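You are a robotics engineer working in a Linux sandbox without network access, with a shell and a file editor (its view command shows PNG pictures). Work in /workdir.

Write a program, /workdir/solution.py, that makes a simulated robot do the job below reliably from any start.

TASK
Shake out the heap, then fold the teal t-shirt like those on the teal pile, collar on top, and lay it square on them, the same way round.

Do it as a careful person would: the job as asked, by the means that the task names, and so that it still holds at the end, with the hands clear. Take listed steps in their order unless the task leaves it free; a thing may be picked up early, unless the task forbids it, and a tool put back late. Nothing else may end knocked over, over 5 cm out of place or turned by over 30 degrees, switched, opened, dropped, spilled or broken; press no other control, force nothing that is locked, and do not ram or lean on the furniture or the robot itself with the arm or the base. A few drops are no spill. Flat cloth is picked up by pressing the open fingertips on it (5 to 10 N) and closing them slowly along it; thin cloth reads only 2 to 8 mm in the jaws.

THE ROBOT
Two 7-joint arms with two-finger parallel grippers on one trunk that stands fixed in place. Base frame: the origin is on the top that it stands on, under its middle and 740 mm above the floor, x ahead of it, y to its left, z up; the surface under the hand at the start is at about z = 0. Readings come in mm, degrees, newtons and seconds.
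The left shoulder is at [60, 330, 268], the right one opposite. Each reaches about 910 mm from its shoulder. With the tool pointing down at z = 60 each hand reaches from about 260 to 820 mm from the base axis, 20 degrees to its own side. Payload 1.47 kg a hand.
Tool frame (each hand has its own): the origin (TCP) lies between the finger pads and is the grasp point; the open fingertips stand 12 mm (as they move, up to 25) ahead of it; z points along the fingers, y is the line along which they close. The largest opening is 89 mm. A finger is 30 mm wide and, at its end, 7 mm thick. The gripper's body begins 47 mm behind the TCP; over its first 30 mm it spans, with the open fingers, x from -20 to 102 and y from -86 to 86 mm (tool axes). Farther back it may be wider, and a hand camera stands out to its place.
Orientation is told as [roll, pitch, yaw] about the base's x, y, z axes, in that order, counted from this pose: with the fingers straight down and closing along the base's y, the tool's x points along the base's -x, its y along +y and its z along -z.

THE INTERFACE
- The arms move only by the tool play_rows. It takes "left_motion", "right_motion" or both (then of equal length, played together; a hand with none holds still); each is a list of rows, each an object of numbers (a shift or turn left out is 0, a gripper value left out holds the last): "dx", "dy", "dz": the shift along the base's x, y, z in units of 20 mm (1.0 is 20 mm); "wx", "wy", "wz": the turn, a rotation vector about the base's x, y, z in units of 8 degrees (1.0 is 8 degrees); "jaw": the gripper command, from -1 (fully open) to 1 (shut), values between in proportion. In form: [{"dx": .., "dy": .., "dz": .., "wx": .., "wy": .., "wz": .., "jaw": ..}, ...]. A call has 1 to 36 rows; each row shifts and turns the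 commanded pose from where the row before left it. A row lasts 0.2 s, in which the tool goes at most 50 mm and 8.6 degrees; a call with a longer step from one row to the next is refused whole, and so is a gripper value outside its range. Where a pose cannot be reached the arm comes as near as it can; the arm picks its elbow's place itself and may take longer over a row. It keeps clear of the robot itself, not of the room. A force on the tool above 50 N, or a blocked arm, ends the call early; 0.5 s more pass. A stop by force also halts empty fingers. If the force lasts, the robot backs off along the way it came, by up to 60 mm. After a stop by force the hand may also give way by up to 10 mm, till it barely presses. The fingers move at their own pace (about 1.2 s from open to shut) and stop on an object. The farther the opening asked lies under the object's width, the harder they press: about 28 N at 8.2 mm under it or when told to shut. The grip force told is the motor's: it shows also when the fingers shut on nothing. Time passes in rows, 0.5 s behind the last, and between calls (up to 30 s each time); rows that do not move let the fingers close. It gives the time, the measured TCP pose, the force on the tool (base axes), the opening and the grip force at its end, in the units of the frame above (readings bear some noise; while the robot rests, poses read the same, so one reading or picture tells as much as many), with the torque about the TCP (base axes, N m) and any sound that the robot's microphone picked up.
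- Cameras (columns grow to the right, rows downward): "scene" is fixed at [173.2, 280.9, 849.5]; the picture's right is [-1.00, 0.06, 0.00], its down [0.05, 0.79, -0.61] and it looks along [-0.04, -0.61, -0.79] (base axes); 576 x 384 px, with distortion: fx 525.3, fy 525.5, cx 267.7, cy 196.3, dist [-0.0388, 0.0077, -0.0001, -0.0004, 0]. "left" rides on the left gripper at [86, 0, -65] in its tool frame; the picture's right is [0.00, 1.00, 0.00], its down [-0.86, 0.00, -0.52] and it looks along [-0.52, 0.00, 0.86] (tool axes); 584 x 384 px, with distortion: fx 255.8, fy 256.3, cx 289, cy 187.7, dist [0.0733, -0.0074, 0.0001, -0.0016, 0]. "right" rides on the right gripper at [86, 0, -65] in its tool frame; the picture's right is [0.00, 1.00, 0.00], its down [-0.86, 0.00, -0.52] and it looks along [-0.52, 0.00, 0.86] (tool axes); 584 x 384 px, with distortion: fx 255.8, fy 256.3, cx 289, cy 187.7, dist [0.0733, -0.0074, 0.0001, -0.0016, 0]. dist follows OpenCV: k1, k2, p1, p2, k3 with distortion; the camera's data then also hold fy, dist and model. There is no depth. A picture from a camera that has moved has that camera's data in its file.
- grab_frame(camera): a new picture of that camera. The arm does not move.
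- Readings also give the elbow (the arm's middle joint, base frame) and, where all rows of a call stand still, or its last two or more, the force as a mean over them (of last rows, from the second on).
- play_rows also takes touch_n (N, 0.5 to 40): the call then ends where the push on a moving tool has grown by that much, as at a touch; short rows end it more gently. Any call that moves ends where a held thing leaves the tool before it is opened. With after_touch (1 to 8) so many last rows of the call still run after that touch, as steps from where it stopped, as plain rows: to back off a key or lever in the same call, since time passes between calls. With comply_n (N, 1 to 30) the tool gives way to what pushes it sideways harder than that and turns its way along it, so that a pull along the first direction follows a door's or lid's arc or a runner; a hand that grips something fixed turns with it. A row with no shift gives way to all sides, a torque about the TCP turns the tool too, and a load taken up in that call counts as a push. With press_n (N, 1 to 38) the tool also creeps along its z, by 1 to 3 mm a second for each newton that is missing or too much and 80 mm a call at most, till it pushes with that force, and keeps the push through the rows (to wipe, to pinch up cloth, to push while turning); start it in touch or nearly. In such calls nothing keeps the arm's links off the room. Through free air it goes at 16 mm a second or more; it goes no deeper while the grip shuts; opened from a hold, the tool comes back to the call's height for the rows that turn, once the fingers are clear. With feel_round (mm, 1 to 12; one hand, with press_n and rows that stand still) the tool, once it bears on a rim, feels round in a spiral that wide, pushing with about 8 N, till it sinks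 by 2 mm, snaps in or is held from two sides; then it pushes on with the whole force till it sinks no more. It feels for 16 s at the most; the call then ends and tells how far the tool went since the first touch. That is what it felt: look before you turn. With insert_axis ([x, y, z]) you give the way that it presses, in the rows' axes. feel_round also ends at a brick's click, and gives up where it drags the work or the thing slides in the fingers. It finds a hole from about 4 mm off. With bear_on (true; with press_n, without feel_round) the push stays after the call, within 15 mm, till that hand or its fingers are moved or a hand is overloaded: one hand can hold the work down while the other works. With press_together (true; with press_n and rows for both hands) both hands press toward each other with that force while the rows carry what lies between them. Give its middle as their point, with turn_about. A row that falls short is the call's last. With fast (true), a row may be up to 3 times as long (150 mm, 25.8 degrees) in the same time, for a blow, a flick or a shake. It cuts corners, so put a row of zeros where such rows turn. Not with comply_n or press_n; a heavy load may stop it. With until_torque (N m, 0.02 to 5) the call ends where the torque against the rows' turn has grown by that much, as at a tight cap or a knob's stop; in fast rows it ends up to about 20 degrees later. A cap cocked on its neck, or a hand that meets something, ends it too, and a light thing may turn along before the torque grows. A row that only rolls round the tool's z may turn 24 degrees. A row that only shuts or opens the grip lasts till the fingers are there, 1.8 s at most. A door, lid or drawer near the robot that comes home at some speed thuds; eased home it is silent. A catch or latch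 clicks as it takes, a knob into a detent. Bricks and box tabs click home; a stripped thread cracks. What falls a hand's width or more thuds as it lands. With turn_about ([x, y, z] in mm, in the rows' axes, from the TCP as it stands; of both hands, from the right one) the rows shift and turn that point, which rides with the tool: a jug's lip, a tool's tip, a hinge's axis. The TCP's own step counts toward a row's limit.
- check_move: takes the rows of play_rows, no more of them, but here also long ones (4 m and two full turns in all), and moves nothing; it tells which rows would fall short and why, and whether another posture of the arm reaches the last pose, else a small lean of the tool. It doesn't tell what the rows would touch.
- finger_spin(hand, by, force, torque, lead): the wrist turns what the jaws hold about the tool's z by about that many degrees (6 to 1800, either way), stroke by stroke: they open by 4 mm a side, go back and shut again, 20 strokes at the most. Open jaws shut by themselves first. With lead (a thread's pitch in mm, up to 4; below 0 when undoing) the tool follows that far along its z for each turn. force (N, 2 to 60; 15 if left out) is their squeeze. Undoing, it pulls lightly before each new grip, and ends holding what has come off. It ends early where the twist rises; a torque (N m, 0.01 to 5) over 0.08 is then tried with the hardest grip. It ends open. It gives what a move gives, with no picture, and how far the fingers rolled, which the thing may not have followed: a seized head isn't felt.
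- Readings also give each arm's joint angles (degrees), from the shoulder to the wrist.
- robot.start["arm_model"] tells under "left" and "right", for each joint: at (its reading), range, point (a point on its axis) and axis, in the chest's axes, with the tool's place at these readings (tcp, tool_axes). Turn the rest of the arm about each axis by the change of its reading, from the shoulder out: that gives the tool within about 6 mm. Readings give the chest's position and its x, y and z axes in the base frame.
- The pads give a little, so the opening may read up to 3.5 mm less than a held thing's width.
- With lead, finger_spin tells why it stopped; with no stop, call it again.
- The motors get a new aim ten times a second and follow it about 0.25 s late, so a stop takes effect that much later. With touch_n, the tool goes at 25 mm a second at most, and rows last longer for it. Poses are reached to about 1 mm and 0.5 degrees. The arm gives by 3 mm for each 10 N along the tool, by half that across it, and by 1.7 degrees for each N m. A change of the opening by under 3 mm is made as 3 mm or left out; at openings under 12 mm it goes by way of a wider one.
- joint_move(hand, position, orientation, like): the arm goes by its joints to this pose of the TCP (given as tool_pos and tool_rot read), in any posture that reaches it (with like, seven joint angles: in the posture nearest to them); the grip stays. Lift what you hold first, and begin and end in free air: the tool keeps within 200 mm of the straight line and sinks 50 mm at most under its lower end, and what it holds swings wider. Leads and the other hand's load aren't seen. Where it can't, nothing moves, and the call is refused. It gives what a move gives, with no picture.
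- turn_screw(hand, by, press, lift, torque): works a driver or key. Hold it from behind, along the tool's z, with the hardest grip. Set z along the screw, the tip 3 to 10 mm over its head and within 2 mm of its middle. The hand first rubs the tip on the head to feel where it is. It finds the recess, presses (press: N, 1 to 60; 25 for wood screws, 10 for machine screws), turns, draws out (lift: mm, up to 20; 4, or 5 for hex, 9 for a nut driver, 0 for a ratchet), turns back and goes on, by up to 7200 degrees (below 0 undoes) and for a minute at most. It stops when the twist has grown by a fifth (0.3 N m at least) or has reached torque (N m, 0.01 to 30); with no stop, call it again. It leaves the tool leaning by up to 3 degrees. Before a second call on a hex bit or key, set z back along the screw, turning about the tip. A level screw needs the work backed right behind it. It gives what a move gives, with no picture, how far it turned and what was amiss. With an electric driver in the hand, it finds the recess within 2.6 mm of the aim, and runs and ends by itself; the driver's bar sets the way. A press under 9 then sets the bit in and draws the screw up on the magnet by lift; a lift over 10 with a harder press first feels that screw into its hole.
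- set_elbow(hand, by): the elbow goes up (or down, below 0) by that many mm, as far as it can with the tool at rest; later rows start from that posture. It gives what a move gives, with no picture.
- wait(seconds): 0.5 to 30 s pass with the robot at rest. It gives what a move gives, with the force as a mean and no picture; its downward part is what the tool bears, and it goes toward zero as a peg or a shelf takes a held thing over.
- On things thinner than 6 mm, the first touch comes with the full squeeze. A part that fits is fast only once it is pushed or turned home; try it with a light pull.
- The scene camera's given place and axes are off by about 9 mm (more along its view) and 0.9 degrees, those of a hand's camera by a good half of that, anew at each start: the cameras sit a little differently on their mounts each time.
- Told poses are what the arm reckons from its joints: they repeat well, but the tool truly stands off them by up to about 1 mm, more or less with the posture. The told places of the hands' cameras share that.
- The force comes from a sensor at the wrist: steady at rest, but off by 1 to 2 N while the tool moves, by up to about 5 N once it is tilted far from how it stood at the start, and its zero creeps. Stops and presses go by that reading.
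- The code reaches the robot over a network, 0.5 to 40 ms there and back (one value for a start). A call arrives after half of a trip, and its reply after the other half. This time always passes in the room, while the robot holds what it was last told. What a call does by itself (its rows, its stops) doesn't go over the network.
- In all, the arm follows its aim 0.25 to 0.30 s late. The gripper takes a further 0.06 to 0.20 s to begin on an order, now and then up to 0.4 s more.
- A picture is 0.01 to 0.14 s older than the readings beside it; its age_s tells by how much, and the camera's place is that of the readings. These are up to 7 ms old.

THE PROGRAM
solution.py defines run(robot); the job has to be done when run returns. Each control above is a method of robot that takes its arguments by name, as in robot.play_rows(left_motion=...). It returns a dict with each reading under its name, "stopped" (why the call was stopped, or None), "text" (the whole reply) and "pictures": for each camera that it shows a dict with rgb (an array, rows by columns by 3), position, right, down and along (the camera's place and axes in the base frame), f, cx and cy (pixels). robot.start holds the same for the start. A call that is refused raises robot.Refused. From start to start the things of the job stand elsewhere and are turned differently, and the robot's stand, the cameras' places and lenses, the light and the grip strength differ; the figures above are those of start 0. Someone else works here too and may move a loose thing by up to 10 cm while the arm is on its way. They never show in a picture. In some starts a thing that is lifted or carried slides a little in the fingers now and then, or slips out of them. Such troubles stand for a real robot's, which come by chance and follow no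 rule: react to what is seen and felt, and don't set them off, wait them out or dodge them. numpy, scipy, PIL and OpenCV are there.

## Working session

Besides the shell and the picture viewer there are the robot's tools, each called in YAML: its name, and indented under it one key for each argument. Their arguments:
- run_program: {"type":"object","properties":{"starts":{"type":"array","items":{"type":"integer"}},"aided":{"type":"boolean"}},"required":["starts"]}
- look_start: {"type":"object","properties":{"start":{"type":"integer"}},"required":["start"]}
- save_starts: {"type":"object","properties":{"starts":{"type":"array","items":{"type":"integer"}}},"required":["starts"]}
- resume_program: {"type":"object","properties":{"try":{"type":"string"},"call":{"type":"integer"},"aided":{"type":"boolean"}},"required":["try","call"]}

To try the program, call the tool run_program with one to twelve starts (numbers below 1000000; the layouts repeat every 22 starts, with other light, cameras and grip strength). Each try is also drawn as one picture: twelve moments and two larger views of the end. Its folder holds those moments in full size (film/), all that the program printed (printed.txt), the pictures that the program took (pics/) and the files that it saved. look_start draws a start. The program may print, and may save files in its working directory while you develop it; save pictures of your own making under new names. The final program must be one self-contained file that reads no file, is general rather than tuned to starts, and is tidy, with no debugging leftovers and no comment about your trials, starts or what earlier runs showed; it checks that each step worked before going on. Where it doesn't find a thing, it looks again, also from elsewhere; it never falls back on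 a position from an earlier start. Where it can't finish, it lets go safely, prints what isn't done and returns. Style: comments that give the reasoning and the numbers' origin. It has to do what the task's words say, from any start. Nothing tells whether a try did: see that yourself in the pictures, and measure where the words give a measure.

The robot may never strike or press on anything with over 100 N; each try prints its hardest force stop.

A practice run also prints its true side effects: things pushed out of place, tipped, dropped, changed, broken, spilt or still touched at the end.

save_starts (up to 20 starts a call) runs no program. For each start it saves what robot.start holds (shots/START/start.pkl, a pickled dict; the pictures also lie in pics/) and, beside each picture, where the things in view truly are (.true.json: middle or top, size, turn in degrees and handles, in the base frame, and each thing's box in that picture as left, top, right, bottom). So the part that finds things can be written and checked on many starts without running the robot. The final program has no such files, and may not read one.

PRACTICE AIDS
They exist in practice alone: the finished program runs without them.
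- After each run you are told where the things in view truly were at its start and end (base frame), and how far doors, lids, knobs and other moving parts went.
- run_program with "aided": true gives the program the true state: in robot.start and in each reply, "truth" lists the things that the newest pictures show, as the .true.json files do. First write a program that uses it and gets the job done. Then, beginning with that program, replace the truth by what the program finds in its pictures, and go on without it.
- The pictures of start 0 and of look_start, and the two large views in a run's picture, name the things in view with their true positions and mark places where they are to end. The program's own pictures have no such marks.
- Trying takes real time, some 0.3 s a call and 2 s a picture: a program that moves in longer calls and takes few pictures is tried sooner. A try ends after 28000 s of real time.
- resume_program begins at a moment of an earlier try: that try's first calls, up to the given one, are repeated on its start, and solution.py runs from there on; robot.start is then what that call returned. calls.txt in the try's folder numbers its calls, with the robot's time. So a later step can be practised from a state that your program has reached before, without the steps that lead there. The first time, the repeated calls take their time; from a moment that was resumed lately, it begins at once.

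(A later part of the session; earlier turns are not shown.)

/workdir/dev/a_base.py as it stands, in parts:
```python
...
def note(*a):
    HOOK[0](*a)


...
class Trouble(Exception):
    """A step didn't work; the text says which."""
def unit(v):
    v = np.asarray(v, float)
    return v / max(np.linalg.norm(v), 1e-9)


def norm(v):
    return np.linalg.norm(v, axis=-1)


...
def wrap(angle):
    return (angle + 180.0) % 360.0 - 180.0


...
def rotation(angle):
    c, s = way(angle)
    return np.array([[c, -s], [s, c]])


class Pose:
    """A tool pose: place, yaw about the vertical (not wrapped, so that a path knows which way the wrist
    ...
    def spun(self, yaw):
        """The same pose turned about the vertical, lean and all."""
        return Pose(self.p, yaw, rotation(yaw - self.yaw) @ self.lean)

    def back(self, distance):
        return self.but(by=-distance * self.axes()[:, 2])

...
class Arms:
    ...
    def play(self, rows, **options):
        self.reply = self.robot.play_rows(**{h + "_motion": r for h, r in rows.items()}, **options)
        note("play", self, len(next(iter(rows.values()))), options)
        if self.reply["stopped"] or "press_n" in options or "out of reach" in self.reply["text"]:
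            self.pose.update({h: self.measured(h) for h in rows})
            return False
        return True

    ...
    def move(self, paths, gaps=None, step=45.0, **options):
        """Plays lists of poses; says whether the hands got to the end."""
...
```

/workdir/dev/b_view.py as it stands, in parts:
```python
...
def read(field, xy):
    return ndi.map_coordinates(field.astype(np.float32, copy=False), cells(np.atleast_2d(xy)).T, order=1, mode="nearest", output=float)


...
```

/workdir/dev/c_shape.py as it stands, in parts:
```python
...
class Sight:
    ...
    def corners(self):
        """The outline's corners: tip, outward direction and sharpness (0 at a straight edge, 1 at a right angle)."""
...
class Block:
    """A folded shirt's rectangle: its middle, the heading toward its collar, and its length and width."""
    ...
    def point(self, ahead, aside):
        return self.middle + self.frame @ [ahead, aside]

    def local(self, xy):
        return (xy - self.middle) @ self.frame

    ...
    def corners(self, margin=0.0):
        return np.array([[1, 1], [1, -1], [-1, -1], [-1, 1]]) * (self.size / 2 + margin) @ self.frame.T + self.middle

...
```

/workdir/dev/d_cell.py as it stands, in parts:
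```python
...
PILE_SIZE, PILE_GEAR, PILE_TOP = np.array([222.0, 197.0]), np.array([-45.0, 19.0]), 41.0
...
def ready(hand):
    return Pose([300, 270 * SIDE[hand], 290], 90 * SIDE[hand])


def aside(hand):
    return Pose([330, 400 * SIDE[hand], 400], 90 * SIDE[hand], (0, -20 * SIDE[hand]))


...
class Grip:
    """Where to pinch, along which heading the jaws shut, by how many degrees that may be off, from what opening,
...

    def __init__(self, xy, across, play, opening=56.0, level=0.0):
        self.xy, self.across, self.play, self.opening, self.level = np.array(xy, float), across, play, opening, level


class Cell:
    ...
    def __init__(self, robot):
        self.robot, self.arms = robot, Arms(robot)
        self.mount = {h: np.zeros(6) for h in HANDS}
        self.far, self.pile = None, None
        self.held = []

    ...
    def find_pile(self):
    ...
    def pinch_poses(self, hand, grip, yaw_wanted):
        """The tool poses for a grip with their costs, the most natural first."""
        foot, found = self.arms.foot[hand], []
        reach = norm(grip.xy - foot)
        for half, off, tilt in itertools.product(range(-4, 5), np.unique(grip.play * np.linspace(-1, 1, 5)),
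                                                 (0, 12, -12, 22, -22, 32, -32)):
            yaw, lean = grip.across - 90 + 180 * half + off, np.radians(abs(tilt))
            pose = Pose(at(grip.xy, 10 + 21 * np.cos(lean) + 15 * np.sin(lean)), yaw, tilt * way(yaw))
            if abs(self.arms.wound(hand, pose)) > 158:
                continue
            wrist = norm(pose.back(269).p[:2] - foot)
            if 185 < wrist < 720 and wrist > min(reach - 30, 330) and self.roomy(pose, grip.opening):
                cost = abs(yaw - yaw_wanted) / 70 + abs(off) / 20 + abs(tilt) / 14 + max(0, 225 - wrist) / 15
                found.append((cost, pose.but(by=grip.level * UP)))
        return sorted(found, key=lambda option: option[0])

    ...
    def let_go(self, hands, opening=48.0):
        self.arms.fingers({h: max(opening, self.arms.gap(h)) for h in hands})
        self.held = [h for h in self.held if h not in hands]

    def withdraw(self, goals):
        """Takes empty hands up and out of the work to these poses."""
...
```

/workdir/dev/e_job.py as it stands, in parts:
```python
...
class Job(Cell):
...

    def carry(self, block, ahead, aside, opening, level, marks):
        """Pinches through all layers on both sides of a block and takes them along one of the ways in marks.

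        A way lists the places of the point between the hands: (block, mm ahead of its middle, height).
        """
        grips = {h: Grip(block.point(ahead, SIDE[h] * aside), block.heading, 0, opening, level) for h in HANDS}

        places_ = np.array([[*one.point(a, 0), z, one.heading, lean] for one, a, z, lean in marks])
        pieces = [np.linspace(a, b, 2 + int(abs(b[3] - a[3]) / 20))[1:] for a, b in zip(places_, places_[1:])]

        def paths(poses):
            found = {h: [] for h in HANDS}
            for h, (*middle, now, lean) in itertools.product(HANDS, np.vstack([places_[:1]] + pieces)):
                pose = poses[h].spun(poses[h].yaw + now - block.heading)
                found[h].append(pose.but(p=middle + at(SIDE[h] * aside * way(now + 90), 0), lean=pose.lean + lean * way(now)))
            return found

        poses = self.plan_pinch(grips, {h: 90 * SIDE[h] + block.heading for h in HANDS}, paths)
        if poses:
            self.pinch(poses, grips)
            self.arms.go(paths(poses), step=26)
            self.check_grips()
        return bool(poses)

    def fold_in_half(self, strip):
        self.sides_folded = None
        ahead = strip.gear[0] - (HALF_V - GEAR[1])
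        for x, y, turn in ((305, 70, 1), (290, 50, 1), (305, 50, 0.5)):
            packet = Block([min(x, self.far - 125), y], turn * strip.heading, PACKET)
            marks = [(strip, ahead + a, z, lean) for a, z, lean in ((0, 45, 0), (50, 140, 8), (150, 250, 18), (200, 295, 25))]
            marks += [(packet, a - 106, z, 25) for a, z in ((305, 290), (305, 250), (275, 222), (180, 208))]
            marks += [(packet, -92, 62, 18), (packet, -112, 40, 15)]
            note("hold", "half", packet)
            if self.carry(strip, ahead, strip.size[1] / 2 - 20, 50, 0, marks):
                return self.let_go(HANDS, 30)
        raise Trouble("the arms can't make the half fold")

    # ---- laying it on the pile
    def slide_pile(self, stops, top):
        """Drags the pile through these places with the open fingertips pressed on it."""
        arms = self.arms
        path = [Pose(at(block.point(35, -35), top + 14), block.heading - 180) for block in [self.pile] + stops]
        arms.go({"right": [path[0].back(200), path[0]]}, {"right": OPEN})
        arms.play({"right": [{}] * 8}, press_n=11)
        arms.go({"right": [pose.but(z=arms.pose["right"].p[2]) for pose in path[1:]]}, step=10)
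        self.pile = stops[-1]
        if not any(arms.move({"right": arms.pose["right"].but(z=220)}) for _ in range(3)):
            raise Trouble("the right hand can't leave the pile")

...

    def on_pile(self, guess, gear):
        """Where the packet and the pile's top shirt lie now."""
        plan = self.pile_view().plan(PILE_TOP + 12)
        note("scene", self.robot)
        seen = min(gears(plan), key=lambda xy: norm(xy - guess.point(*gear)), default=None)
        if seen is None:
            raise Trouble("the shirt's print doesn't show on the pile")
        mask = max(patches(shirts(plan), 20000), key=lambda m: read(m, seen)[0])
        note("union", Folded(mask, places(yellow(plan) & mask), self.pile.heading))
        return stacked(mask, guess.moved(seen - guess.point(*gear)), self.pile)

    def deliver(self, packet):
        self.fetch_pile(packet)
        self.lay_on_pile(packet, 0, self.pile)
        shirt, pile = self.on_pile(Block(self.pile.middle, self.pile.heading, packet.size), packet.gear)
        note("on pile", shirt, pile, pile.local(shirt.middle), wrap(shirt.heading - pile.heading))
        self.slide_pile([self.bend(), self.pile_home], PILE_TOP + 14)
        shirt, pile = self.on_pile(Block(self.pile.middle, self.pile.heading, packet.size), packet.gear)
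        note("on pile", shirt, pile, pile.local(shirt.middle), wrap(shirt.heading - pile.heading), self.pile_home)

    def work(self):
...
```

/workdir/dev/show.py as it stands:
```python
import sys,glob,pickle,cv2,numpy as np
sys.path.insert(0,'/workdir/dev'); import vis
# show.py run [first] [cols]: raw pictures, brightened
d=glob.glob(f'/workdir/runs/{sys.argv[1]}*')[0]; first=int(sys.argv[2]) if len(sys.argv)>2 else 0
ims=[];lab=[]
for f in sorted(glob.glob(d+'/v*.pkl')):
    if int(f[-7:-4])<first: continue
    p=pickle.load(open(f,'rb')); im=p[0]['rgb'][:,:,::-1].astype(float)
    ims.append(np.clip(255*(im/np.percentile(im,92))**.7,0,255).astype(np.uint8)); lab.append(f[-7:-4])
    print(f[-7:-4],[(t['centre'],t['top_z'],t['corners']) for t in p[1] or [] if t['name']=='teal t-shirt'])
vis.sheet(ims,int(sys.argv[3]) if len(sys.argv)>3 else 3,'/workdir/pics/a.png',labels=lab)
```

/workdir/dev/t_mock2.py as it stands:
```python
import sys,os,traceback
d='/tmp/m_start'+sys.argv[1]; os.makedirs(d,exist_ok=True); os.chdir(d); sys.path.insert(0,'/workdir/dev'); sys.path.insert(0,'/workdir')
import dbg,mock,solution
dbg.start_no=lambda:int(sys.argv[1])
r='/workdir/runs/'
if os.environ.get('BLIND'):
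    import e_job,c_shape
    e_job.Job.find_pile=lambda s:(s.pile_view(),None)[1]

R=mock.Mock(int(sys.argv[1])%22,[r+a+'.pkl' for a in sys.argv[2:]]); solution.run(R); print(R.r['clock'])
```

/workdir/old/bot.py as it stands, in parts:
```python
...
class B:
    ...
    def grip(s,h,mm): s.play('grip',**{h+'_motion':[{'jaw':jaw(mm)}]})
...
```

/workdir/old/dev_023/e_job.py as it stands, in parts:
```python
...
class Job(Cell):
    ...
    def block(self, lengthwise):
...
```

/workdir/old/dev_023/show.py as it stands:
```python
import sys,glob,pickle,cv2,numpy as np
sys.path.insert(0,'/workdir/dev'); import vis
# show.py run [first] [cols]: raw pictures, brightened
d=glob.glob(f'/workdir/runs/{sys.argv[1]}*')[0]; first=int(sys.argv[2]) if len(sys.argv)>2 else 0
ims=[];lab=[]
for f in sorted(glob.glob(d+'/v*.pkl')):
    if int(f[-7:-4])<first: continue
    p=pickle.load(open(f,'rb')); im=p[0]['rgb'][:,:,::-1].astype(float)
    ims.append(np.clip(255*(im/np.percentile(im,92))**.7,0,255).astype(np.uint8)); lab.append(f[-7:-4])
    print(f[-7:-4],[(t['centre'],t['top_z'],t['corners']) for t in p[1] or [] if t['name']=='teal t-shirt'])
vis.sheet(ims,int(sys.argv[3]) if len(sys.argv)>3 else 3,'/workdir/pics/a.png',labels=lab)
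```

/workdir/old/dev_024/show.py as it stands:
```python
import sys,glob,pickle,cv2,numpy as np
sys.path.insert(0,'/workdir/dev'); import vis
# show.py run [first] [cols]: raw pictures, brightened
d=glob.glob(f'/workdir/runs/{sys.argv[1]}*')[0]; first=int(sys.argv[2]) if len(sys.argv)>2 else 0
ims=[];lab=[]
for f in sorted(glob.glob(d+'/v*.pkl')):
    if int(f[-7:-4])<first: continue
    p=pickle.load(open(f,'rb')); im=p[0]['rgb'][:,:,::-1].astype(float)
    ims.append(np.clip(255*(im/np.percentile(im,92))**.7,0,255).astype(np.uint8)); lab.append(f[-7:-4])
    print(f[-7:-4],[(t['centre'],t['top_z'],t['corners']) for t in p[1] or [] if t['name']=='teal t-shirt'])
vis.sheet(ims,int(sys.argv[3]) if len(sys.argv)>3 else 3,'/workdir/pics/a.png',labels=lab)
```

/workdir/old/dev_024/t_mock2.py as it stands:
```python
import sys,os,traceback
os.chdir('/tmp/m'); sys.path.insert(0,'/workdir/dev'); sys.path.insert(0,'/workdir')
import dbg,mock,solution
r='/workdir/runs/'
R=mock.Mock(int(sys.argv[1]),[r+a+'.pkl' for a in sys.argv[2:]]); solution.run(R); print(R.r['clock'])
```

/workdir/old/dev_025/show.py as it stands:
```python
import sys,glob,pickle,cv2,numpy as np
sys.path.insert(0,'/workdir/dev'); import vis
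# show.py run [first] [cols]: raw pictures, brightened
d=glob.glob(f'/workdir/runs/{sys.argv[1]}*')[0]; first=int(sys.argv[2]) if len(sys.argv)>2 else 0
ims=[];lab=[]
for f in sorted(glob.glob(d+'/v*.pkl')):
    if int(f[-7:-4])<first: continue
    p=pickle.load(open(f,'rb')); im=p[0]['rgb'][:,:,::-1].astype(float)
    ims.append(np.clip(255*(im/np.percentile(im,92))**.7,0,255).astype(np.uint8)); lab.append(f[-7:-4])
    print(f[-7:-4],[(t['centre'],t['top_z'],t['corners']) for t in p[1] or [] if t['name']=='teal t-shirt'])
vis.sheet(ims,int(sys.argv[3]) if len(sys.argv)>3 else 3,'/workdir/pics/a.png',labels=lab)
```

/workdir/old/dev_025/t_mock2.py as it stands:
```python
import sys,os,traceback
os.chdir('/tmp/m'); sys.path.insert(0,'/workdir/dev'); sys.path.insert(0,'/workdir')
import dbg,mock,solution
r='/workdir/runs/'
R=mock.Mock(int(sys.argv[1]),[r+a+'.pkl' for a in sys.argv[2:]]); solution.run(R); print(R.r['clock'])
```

```bash
cd /workdir/dev; python - <<'E'
s=open('e_job.py').read()
s=s.replace('''    def carry(self, block, ahead, aside, opening, level, marks):''','''    def carry(self, block, ahead, aside, opening, level, marks):''')
s=s.replace('''        grips = {h: Grip(block.point(ahead, SIDE[h] * aside), block.heading, 0, opening, level) for h in HANDS}
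''','''        first_lean = marks[0][3] * way(block.heading)
        grips = {h: Grip(block.point(ahead, SIDE[h] * aside), block.heading, 0, opening, level, first_lean) for h in HANDS}
''')
s=s.replace("lean=pose.lean + lean * way(now)))","lean=pose.lean + (lean - marks[0][3]) * way(now)))")
s=s.replace('''((305, 70, 1), (290, 50, 1), (305, 50, 0.5))''','''((300, 115, 1), (290, 90, 1), (285, 60, 1), (305, 70, 0.5))''')
a=s.index('    def slide_pile('); b=s.index('    def on_pile(')
s=s[:a]+'''    def leave_pile(self, pose):
        if not any(self.arms.move({"right": [pose, pose.but(z=220)]}) for _ in range(3)):
            raise Trouble("the right hand can't leave the pile")

    def drag_pile(self, stops):
        """Drags the pile through these places with the open fingertips pressed on it."""
        arms = self.arms
        path = [Pose(at(block.point(35, -35), PILE_TOP + 14), block.heading - 180) for block in [self.pile] + stops]
        arms.go({"right": [path[0].back(200), path[0]]}, {"right": OPEN})
        arms.play({"right": [{}] * 8}, press_n=11)
        arms.go({"right": [pose.but(z=arms.pose["right"].p[2]) for pose in path[1:]]}, step=10)
        self.pile = stops[-1]
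        self.leave_pile(path[-1].back(30))

    def push_pile(self, goal, side):
        """Pushes the pile's bottom shirt with both open fingertips, on the side that lies so many degrees from the collar's."""
        start, depth = self.pile, np.abs(way(side)) @ PILE_SIZE / 2 + 10
        turn = wrap(goal.heading - start.heading)
        outward, sideways = (goal.middle - start.middle) @ rotation(start.heading + turn / 2 + side)
        offset = np.clip((depth * sideways - 88 ** 2 * np.radians(turn)) / outward, -45, 45)

        def pose(block, off):
            out = block.heading + side
            return Pose(at(block.middle + rotation(out) @ [depth + 18 + off, offset], 19), out - 180, -15 * way(out))

        note("push", start, goal, side, float(offset))
        self.arms.go({"right": [pose(start, 35).but(z=220), pose(start, 35)]}, {"right": OPEN})
        self.arms.go({"right": [pose(start, 0), pose(goal, 0)]}, step=10)
        self.pile = goal
        self.leave_pile(pose(goal, 20))

    def bend(self):
        """Where the pile's way turns, between the column and the leaflets."""
        x, (home_x, home_y) = min(300, (115 + self.far) / 2), self.pile_home.middle
        return Block([x, home_y + 10], self.pile_home.heading * np.clip(1 - (x - home_x) / 150, 0, 1), PILE_SIZE)

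    def fetch_pile(self, packet):
        self.withdraw({"left": aside("left")})
        self.find_pile()
        self.pile_home = self.pile
        stage = Block([self.bend().middle[0], min(-120, packet.corners()[:, 1].min() - 125)], 0, PILE_SIZE)
        self.drag_pile([self.bend(), stage])
        self.find_pile()

    def lay_on_pile(self, packet, level, goal):
        fold = -packet.size[0] / 2
        marks = [(packet, fold + a, level + z, lean) for a, z, lean in ((5, 45, 15), (55, 140, 20), (150, 240, 25), (210, 315, 25))]
        marks += [(goal, a, z, 25) for a, z in ((130, 315), (130, 265), (90, 248), (10, 190))]
        marks += [(goal, fold + 22, 103, 18), (goal, fold + 4, 81, 15)]
        self.withdraw({h: ready(h) for h in HANDS})
        note("hold", "carry", packet, goal)
        if not self.carry(packet, fold + 5, 70, 50, level, marks):
            raise Trouble("the arms can't carry the folded shirt to the pile")
        self.let_go(HANDS, 30)
        self.withdraw({"left": aside("left"), "right": ready("right")})

'''+s[b:]
s=s.replace('''        self.slide_pile([self.bend(), self.pile_home], PILE_TOP + 14)
        shirt, pile = self.on_pile(Block(self.pile.middle, self.pile.heading, packet.size), packet.gear)
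        note("on pile", shirt, pile, pile.local(shirt.middle), wrap(shirt.heading - pile.heading), self.pile_home)
''','''        for goal, side in ((self.bend(), 90), (self.pile_home, 0)):
            if norm(goal.middle - self.pile.middle) > 20:
                self.push_pile(goal, side)
                shirt, self.pile = self.on_pile(Block(self.pile.middle, self.pile.heading, packet.size), packet.gear)
                note("on pile", shirt, self.pile, self.pile.local(shirt.middle), wrap(shirt.heading - self.pile.heading), self.pile_home)
''')
open('e_job.py','w').write(s)
s=open('d_cell.py').read()
s=s.replace('''    def __init__(self, xy, across, play, opening=56.0, level=0.0):
        self.xy, self.across, self.play, self.opening, self.level = np.array(xy, float), across, play, opening, level
''','''    def __init__(self, xy, across, play, opening=56.0, level=0.0, lean=0.0):
        self.xy, self.across, self.play, self.opening = np.array(xy, float), across, play, opening
        self.level, self.lean = level, lean
''')
s=s.replace("yaw, tilt * way(yaw))","yaw, tilt * way(yaw) + grip.lean)\n            pose.p[2] += grip.opening / 2 * np.sin(np.radians(norm(np.atleast_1d(grip.lean))))")
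open('d_cell.py','w').write(s)
E
BLIND=1 python /workdir/dev/t_mock2.py 21 025_start21/v016 029_start21/v017 025_start21/v018 029_start21/v020 2>&1 | tail; grep -v '^    ' /tmp/m_start21/log.txt | cut -c1-170 | grep '#'
```

```text
102.8
# block <[307.  -7.] 88.9 [467. 181.]> fill 0.96 out 13 gear [93.7 27. ] [18 21 92 41 46 82]
# lie area 80 print 3032.0
# hold half <[300. 115.] 88.9 [232. 205.]>
# pinch {'left': <[237.  10.  31.] 179 [0. 0.]>, 'right': <[378.   7.  34.] -181 [-12.   0.]>}
# block <[296.  65.] 83.3 [233. 214.]> fill 0.94 out 11 gear [-41.2  17.9] [ 5 59 82 58 42 40]
# lie area 46 print 3612.0
# hold carry <[296.  65.] 83.3 [233. 214.]> fill 0.94 out 11 gear [-41.2  17.9] <[ 300. -188.] 0.0 [222. 197.]>
# pinch {'left': <[214. -37.  37.] 173 [ 2. 15.]>, 'right': <[353. -54.  40.] -187 [-10.  16.]>}
# union <[ 297. -213.] 1.5 [220. 209.]> fill 0.97 out 11 gear [-21.   28.3]
# on pile <[ 315. -207.] 2.9 [233. 214.]> <[ 298. -204.] -2.3 [222. 197.]> [16.7 -2.4] 5.23
# push <[ 300. -188.] 0.0 [222. 197.]> <[ 300. -457.] 18.2 [222. 197.]> 90 -8.09
# union <[ 297. -213.] 1.2 [220. 209.]> fill 0.97 out 11 gear [-21.   28.2]
# on pile <[ 317. -195.] 18.5 [233. 214.]> <[ 305. -432.] 18.3 [222. 197.]> [ 86.6 221.4] 0.12 <[ 286. -467.] 20.0 [220. 197.]> fill 0.99 out 5 gear [-42.8  19.7]
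# push <[ 305. -432.] 18.3 [222. 197.]> <[ 286. -467.] 20.0 [220. 197.]> fill 0.99 out 5 gear [-42.8  19.7] 0 45.0
# union <[ 297. -213.] 1.5 [220. 209.]> fill 0.97 out 11 gear [-21.   28.3]
# on pile <[ 318. -193.] 20.6 [233. 214.]> <[ 290. -441.] 22.4 [220. 197.]> [120.2 218.6] -1.84 <[ 286. -467.] 20.0 [220. 197.]> fill 0.99 out 5 gear [-42.8  19.7]
```

```bash
cd /workdir/dev; sed -i 's/packet.corners()\[:, 1\].min() - 125/packet.corners()[:, 1].min() - 150/' e_job.py
```

```text
(no output)
```

resume_program:
  try: "025_start21"
  call: 89
  aided: true

```text
start 21: the program ran to its end; ended at 229 s after 32 calls; force stops 0; side effects: bed towel was pushed out of place; picture: runs/030_start21/film.png
truly, at the start (base frame, mm): teal t-shirt middle [202.0, -41.0, 36.0], its own corners (two of the hem, then the upper outer ends) [[277.0, -45.0, 2.0], [190.0, -62.0, 20.0], [186.0, 60.0, 1.0], [256.0, -118.0, 1.0]], the middle of its top edge [109.0, 7.0, 3.0], 17% lying open; towel middle [437.0, 72.0, 27.0], its own corners [[377.0, 72.0, 1.0], [439.0, 2.0, 19.0], [374.0, 50.0, 50.0], [443.0, 195.0, 1.0]], 22% lying open; folded teal t-shirt middle [287.0, -464.0, 31.0], turned -69.0 degrees; folded teal t-shirt middle [295.0, -453.0, 10.0], turned -72.0 degrees; winder leaflet middle [635.0, -143.0, 133.0], turned -90.0 degrees; box leaflet middle [635.0, 307.0, 133.0], turned -90.0 degrees
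truly, at the end (base frame, mm): teal t-shirt middle [300.0, 107.0, 13.0], its own corners (two of the hem, then the upper outer ends) [[230.0, 244.0, 14.0], [399.0, 203.0, 14.0], [271.0, 156.0, 20.0], [365.0, 140.0, 14.0]], the middle of its top edge [282.0, 215.0, 6.0], 27% lying open; folded teal t-shirt middle [303.0, -172.0, 31.0], turned -87.0 degrees; towel middle [383.0, 447.0, 19.0], its own corners [[336.0, 523.0, 17.0], [367.0, 374.0, 1.0], [343.0, 421.0, 47.0], [413.0, 570.0, 1.0]], 26% lying open; box leaflet middle [635.0, 307.0, 133.0], turned -90.0 degrees; winder leaflet middle [635.0, -143.0, 133.0], turned -90.0 degrees
the shirt didn't come to lie folded on the pile
```

resume_program:
  try: "025_start5"
  call: 121
  aided: true

```text
start 5: the program ran to its end; ended at 295 s after 33 calls; force stops 0; side effects: bed towel was pushed out of place; picture: runs/031_start5/film.png
truly, at the start (base frame, mm): teal t-shirt middle [192.0, -15.0, 35.0], its own corners (two of the hem, then the upper outer ends) [[167.0, 45.0, 1.0], [215.0, -6.0, 1.0], [182.0, -123.0, 1.0], [153.0, -39.0, 1.0]], the middle of its top edge [171.0, -31.0, 77.0], 17% lying open; towel middle [437.0, 72.0, 27.0], its own corners [[377.0, 72.0, 1.0], [439.0, 2.0, 19.0], [374.0, 50.0, 50.0], [443.0, 195.0, 1.0]], 22% lying open; winder leaflet middle [635.0, -143.0, 133.0], turned -90.0 degrees; folded teal t-shirt middle [280.0, -420.0, 31.0], turned -66.0 degrees; folded teal t-shirt middle [288.0, -411.0, 10.0], turned -68.0 degrees; box leaflet middle [635.0, 307.0, 133.0], turned -90.0 degrees
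truly, at the end (base frame, mm): teal t-shirt middle [297.0, 108.0, 12.0], its own corners (two of the hem, then the upper outer ends) [[217.0, 214.0, 22.0], [333.0, 210.0, 9.0], [277.0, 202.0, 8.0], [319.0, 130.0, 9.0]], the middle of its top edge [275.0, 231.0, 6.0], 28% lying open; folded teal t-shirt middle [298.0, -159.0, 31.0], turned -89.0 degrees; folded teal t-shirt middle [307.0, -155.0, 10.0], turned -91.0 degrees; towel middle [386.0, 449.0, 18.0], its own corners [[353.0, 534.0, 1.0], [355.0, 358.0, 10.0], [349.0, 411.0, 40.0], [413.0, 567.0, 1.0]], 26% lying open; box leaflet middle [635.0, 307.0, 133.0], turned -90.0 degrees; winder leaflet middle [635.0, -143.0, 133.0], turned -90.0 degrees
the shirt didn't come to lie folded on the pile
```

```bash
cd /workdir; ls -ld --time-style=full-iso runs/03*; for d in runs/03*; do echo $d; grep  '^#\|^look\|!!' $d/log.txt | cut -c1-190 | head -60; tail -3 $d/log.txt | head -1; done
```

```text
drwxr-xr-x 4 agent agent 4096 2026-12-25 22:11:29.574764326 +0000 runs/030_start21
drwxr-xr-x 4 agent agent 4096 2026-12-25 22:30:31.546713042 +0000 runs/031_start5
runs/030_start21
look 16 c2 [[256, -245, 2], [349, -223, 2], [264, 151, 14], [348, 93, 1]] neck [297.0, 226.0, 2.0] 0.47
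# block <[307.  -7.] 88.9 [466. 181.]> fill 0.96 out 13 gear [93.5 27.2] [15 18 96 43 45 83]
# lie area 80 print 3036.0
# hold half <[300. 115.] 88.9 [232. 205.]>
# pinch {'left': <[237.  10.  31.] 179 [0. 0.]>, 'right': <[378.   7.  34.] -181 [-12.   0.]>}
look 17 c12 [[230, 244, 14], [399, 203, 14], [271, 156, 20], [365, 140, 14]] neck [282.0, 215.0, 6.0] 0.27
# block <[292. 113.] 81.3 [235. 210.]> fill 0.95 out 10 gear [-43.3  17.6] [27 30 71 51 51 39]
# lie area 46 print 3576.0
look 18 c17 [[230, 244, 14], [399, 203, 14], [271, 156, 20], [365, 140, 14]] neck [282.0, 215.0, 6.0] 0.27
# pile <[ 287. -466.] 18.5 [220. 198.]> fill 0.99 out 5 gear [-44.4  18.1] 0.93
look 19 c23 [[230, 244, 14], [399, 203, 14], [271, 156, 20], [365, 140, 14]] neck [282.0, 215.0, 6.0] 0.27
# pile <[ 303. -171.] -1.0 [220. 199.]> fill 0.99 out 6 gear [-44.7  16.1] 0.92
# hold carry <[292. 113.] 81.3 [235. 210.]> fill 0.95 out 10 gear [-43.3  17.6] <[ 303. -171.] -1.0 [220. 199.]> fill 0.99 out 6 gear [-44.7  16.1]
# can: right hand would fall short: row 16, 17 (row 16: joint 2, 4 at its end (1 is at the shoulder); short by 95.0 mm and 5.0 degrees; no clear posture reac
# can: wrist
# can: right hand would fall short: row 16, 17 (row 16: joint 2, 4 at its end (1 is at the shoulder); short by 116.0 mm and 6.0 degrees; no clear posture rea
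# can: right hand would fall short: row 16, 17 (row 16: joint 2, 4, 7 at its end (1 is at the shoulder); short by 52.0 mm and 3.0 degrees; another posture of
# can: wrist
# can: wrist
# can: right hand would fall short: row 16, 17 (row 16: joint 2, 4 at its end (1 is at the shoulder); short by 95.0 mm and 5.0 degrees; no clear posture reac
# can: wrist
# can: right hand would fall short: row 16, 17 (row 16: joint 2, 4 at its end (1 is at the shoulder); short by 127.0 mm and 7.0 degrees; no clear posture rea
# no plan [('left', array([206.2,  11.8]), 81, 14), ('right', array([344.6,  -9.3]), 81, 10)]
# trouble the arms can't carry the folded shirt to the pile
[154|228.6|c32] play 1 {}
runs/031_start5
look 18 c2 [[251, -243, 2], [325, -233, 2], [248, 156, 16], [364, 91, 1]] neck [301.0, 215.0, 2.0] 0.46
# block <[310. -13.] 89.7 [456. 175.]> fill 0.99 out 11 gear [75.1 11.5] [35 54 81 14 38 11]
# lie area 78 print 3436.0
# hold half <[300. 115.] 89.7 [232. 205.]>
# pinch {'left': <[243. -16.  31.] 180 [0. 0.]>, 'right': <[378. -16.  35.] -180 [-22.   0.]>}
look 19 c13 [[217, 214, 22], [333, 210, 9], [277, 202, 8], [319, 130, 9]] neck [275.0, 231.0, 6.0] 0.28
# block <[297. 114.] 86.3 [234. 213.]> fill 0.96 out 13 gear [-45.    8.4] [19 51 90 41 59  3]
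# lie area 47 print 3428.0
look 20 c18 [[217, 214, 22], [333, 210, 9], [277, 202, 8], [319, 130, 9]] neck [275.0, 231.0, 6.0] 0.28
# pile <[ 280. -422.] 24.0 [220. 196.]> fill 0.99 out 4 gear [-43.4  19.5] 0.91
look 21 c24 [[217, 214, 22], [333, 210, 9], [277, 202, 8], [319, 130, 9]] neck [275.0, 231.0, 6.0] 0.28
# pile <[ 298. -153.] -2.5 [219. 211.]> fill 0.96 out 7 gear [-44.9   9.1] 0.87
# hold carry <[297. 114.] 86.3 [234. 213.]> fill 0.96 out 13 gear [-45.    8.4] <[ 298. -153.] -2.5 [219. 211.]> fill 0.96 out 7 gear [-44.9   9.1]
# can: right hand would fall short: row 16, 17 (row 16: joint 2, 4 at its end (1 is at the shoulder); short by 93.0 mm and 4.0 degrees; no clear posture reac
# can: wrist
# can: right hand would fall short: row 16, 17 (row 16: joint 2, 4 at its end (1 is at the shoulder); short by 122.0 mm and 6.0 degrees; no clear posture rea
# can: right hand would fall short: row 16, 17 (row 16: joint 4, 7 at its end (1 is at the shoulder); short by 55.0 mm and 2.0 degrees; another posture of th
# can: wrist
# can: wrist
# can: right hand would fall short: row 16, 17 (row 16: joint 2, 4 at its end (1 is at the shoulder); short by 93.0 mm and 4.0 degrees; no clear posture reac
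# can: wrist
# can: right hand would fall short: row 15, 16, 17 (row 15: the arm would meet the robot's body; short by 29.0 mm and 0.0 degrees; no clear posture reaches t
# no plan [('left', array([219.5,   6.6]), 86, 14), ('right', array([359.3,  -2.3]), 86, 12)]
# trouble the arms can't carry the folded shirt to the pile
[1080|295.0|c33] play 1 {}
```

```bash
cd /workdir/dev; python - <<'E'
s=open('e_job.py').read()
a=s.index('            for h, (*middle, now, lean) in itertools.product'); b=s.index('            return found\n')
s=s[:a]+'''            for *middle, now, lean in np.vstack([places_[:1]] + pieces):
                pair = {h: poses[h].spun(poses[h].yaw + now - block.heading) for h in HANDS}
                common = (lean - marks[0][3]) * way(now)
                for h in HANDS:
                    pair[h].p = middle + at(SIDE[h] * aside * way(now + 90), 0)
                    inward = self.arms.foot[h] - pair[h].but(lean=pair[h].lean + common).back(269).p[:2]
                    common += unit(inward) * np.degrees(max(0, 215 - norm(inward)) / 260)
                for h in HANDS:
                    found[h].append(pair[h].but(lean=pair[h].lean + common))
'''+s[b:]
s=s.replace('''        marks += [(goal, a, z, 25) for a, z in ((130, 315), (130, 265), (90, 248), (10, 190))]
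        marks += [(goal, fold + 22, 103, 18), (goal, fold + 4, 81, 15)]''','''        marks += [(goal, a, z, lean) for a, z, lean in ((130, 315, 20), (130, 265, 20), (90, 248, 15), (10, 190, 10))]
        marks += [(goal, fold + 28, 103, 0), (goal, fold + 10, 81, 0)]''')
open('e_job.py','w').write(s)
E
BLIND=1 python /workdir/dev/t_mock2.py 21 025_start21/v016 030_start21/v017 025_start21/v018 029_start21/v020 2>&1 | tail; grep -A9 'hold carry' /tmp/m_start21/log.txt | cut -c1-170 ;  grep -A19 'hold carry' /tmp/m_start21/log.txt | tail -9| cut -c1-70
```

```text
103.3
# hold carry <[292. 113.] 81.3 [235. 210.]> fill 0.95 out 10 gear [-43.3  17.6] <[ 300. -170.] 0.0 [222. 197.]>
# pinch {'left': <[206.  12.  37.] 171 [ 2. 15.]>, 'right': <[345.  -9.  40.] -189 [-10.  17.]>}
[2|52.6|c26] play 16 {}
     l <[206.  12.  37.] 171 [ 2. 15.]> F [0.0, 0.0, 0.0] gap 50.0 0.0 [38, -15, -1, 109, 0, 86, -143]
     r <[345.  -9.  40.] -189 [-10.  17.]> F [0.0, 0.0, 0.0] gap 50.0 0.1 [73, -50, -39, 124, -29, 98, -138]
[2|53.9|c27] play 4 {'press_n': 5}
     l <[206.  12.  37.] 171 [ 2. 15.]> F [0.0, 0.0, 0.0] gap 4.5 0.0 [38, -15, -1, 109, 0, 86, -143]
     r <[345.  -9.  40.] -189 [-10.  17.]> F [0.0, 0.0, 0.0] gap 4.5 0.1 [73, -50, -39, 124, -29, 98, -138]
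[2|61.6|c28] play 36 {}
     l <[ 430. -100.  315.] 90 [20. -0.]> F [0.0, 0.0, 0.0] gap 4.5 0.0 [38, -15, -1, 109, 0, 86, -143]
[2|65.3|c29] play 16 {}
     l <[ 192. -100.   81.] 90 [-17.  -4.]> F [0.0, 0.0, 0.0] gap 4.5 
     r <[ 192. -240.   81.] -270 [-17.   8.]> F [0.0, 0.0, 0.0] gap 4.
[2|66.0|c30] play 1 {}
     l <[ 192. -100.   81.] 90 [-17.  -4.]> F [0.0, 0.0, 0.0] gap 30.0
     r <[ 192. -240.   81.] -270 [-17.   8.]> F [0.0, 0.0, 0.0] gap 30
[2|72.3|c32] play 29 {}
     l <[330. 400. 400.] 90 [ -0. -20.]> F [0.0, 0.0, 0.0] gap 88.8 0.
     r <[ 300. -270.  290.] -90 [0. 0.]> F [0.0, 0.0, 0.0] gap 88.8 0.
```

resume_program:
  try: "025_start21"
  call: 89
  aided: true

```text
start 21: the program ran to its end; ended at 277 s after 44 calls; force stops 0; side effects: bed towel was pushed out of place; picture: runs/032_start21/film.png
truly, at the start (base frame, mm): teal t-shirt middle [202.0, -41.0, 36.0], its own corners (two of the hem, then the upper outer ends) [[277.0, -45.0, 2.0], [190.0, -62.0, 20.0], [186.0, 60.0, 1.0], [256.0, -118.0, 1.0]], the middle of its top edge [109.0, 7.0, 3.0], 17% lying open; towel middle [437.0, 72.0, 27.0], its own corners [[377.0, 72.0, 1.0], [439.0, 2.0, 19.0], [374.0, 50.0, 50.0], [443.0, 195.0, 1.0]], 22% lying open; folded teal t-shirt middle [287.0, -464.0, 31.0], turned -69.0 degrees; folded teal t-shirt middle [295.0, -453.0, 10.0], turned -72.0 degrees; winder leaflet middle [635.0, -143.0, 133.0], turned -90.0 degrees; box leaflet middle [635.0, 307.0, 133.0], turned -90.0 degrees
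truly, at the end (base frame, mm): teal t-shirt middle [274.0, -463.0, 54.0], its own corners (two of the hem, then the upper outer ends) [[379.0, -352.0, 56.0], [407.0, -514.0, 59.0], [329.0, -439.0, 55.0], [334.0, -498.0, 61.0]], the middle of its top edge [363.0, -412.0, 51.0], 28% lying open; folded teal t-shirt middle [295.0, -456.0, 31.0], turned -72.0 degrees; folded teal t-shirt middle [305.0, -444.0, 10.0], turned -75.0 degrees; towel middle [383.0, 447.0, 19.0], its own corners [[336.0, 524.0, 17.0], [367.0, 374.0, 1.0], [343.0, 423.0, 47.0], [413.0, 570.0, 1.0]], 26% lying open; box leaflet middle [635.0, 307.0, 133.0], turned -90.0 degrees
```

```bash
cd /workdir; cat > dev/last.sh <<'E'
cd /workdir; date; d=$(ls -d runs/* | tail -1); echo $d; grep  '^#\|^look\|!!' $d/log.txt | cut -c1-${2:-190} | tail -${1:-60}; tail -3 $d/log.txt | head -1
E
bash dev/last.sh; python dev/show.py $(basename $(ls -d runs/* | tail -1)) 17 3 >/dev/null
```

```text
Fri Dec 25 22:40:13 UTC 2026
runs/032_start21
look 16 c2 [[256, -245, 2], [349, -223, 2], [264, 151, 14], [348, 93, 1]] neck [297.0, 226.0, 2.0] 0.47
# block <[306.  -7.] 89.4 [465. 181.]> fill 0.96 out 13 gear [93.9 25.5] [12 17 93 42 47 75]
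# lie area 80 print 3028.0
# hold half <[300. 115.] 89.4 [232. 205.]>
# pinch {'left': <[236.  10.  31.] 179 [0. 0.]>, 'right': <[377.   8.  34.] -181 [-12.   0.]>}
look 17 c12 [[233, 235, 9], [382, 194, 9], [276, 158, 23], [367, 140, 24]] neck [284.0, 216.0, 17.0] 0.25
# block <[297. 108.] 85.9 [227. 201.]> fill 0.96 out 12 gear [-36.3  22.9] [38 30 84 39 20 63]
# lie area 43 print 3524.0
look 18 c17 [[233, 235, 9], [382, 194, 9], [276, 158, 23], [367, 140, 24]] neck [284.0, 216.0, 17.0] 0.25
# pile <[ 288. -466.] 21.0 [221. 198.]> fill 0.99 out 4 gear [-43.4  20.3] 0.92
look 19 c23 [[233, 235, 9], [382, 194, 9], [276, 158, 23], [367, 140, 24]] neck [284.0, 216.0, 17.0] 0.25
# pile <[ 300. -161.] -2.0 [221. 205.]> fill 0.97 out 13 gear [-44.8  14. ] 0.89
# hold carry <[297. 108.] 85.9 [227. 201.]> fill 0.96 out 12 gear [-36.3  22.9] <[ 300. -161.] -2.0 [221. 205.]> fill 0.97 out 13 gear [-44.8  14. ]
# can: hands too near
# can: wrist
# pinch {'left': <[220.   5.  37.] 176 [ 1. 15.]>, 'right': <[359.  -5.  42.] -184 [-21.  17.]>}
look 20 c37 [[409, -90, 57], [386, -254, 59], [335, -159, 55], [322, -217, 61]] neck [376.0, -143.0, 52.0] 0.28
look 21 c38 [[409, -90, 57], [386, -254, 59], [335, -159, 55], [322, -217, 61]] neck [376.0, -143.0, 52.0] 0.28
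# union <[ 285. -162.] -1.0 [239. 215.]> fill 0.94 out 9 gear [-51.7  26. ]
# on pile <[ 275. -159.] 2.4 [227. 201.]> <[ 293. -166.] -4.8 [221. 205.]> [-18.9   6.1] 7.21
# push <[ 300. -161.] -2.0 [221. 205.]> fill 0.97 out 13 gear [-44.8  14. ] <[ 300. -456.] 19.3 [222. 197.]> 90 -6.62
look 22 c43 [[379, -352, 56], [407, -514, 59], [329, -439, 55], [334, -498, 61]] neck [363.0, -412.0, 51.0] 0.28
look 23 c44 [[379, -352, 56], [407, -514, 59], [329, -439, 55], [334, -498, 61]] neck [363.0, -412.0, 51.0] 0.28
# union <[ 283. -459.] 17.3 [240. 214.]> fill 0.95 out 9 gear [-51.7  27.2]
# on pile <[ 273. -458.] 20.3 [227. 201.]> <[ 292. -462.] 12.3 [222. 197.]> [-17.7   8.5] 7.95 <[ 288. -466.] 21.0 [221. 198.]> fill 0.99 out 4 gear [-43.4  20.3]
look 23 c44 [[379, -352, 56], [407, -514, 59], [329, -439, 55], [334, -498, 61]] neck [363.0, -412.0, 51.0] 0.28
```

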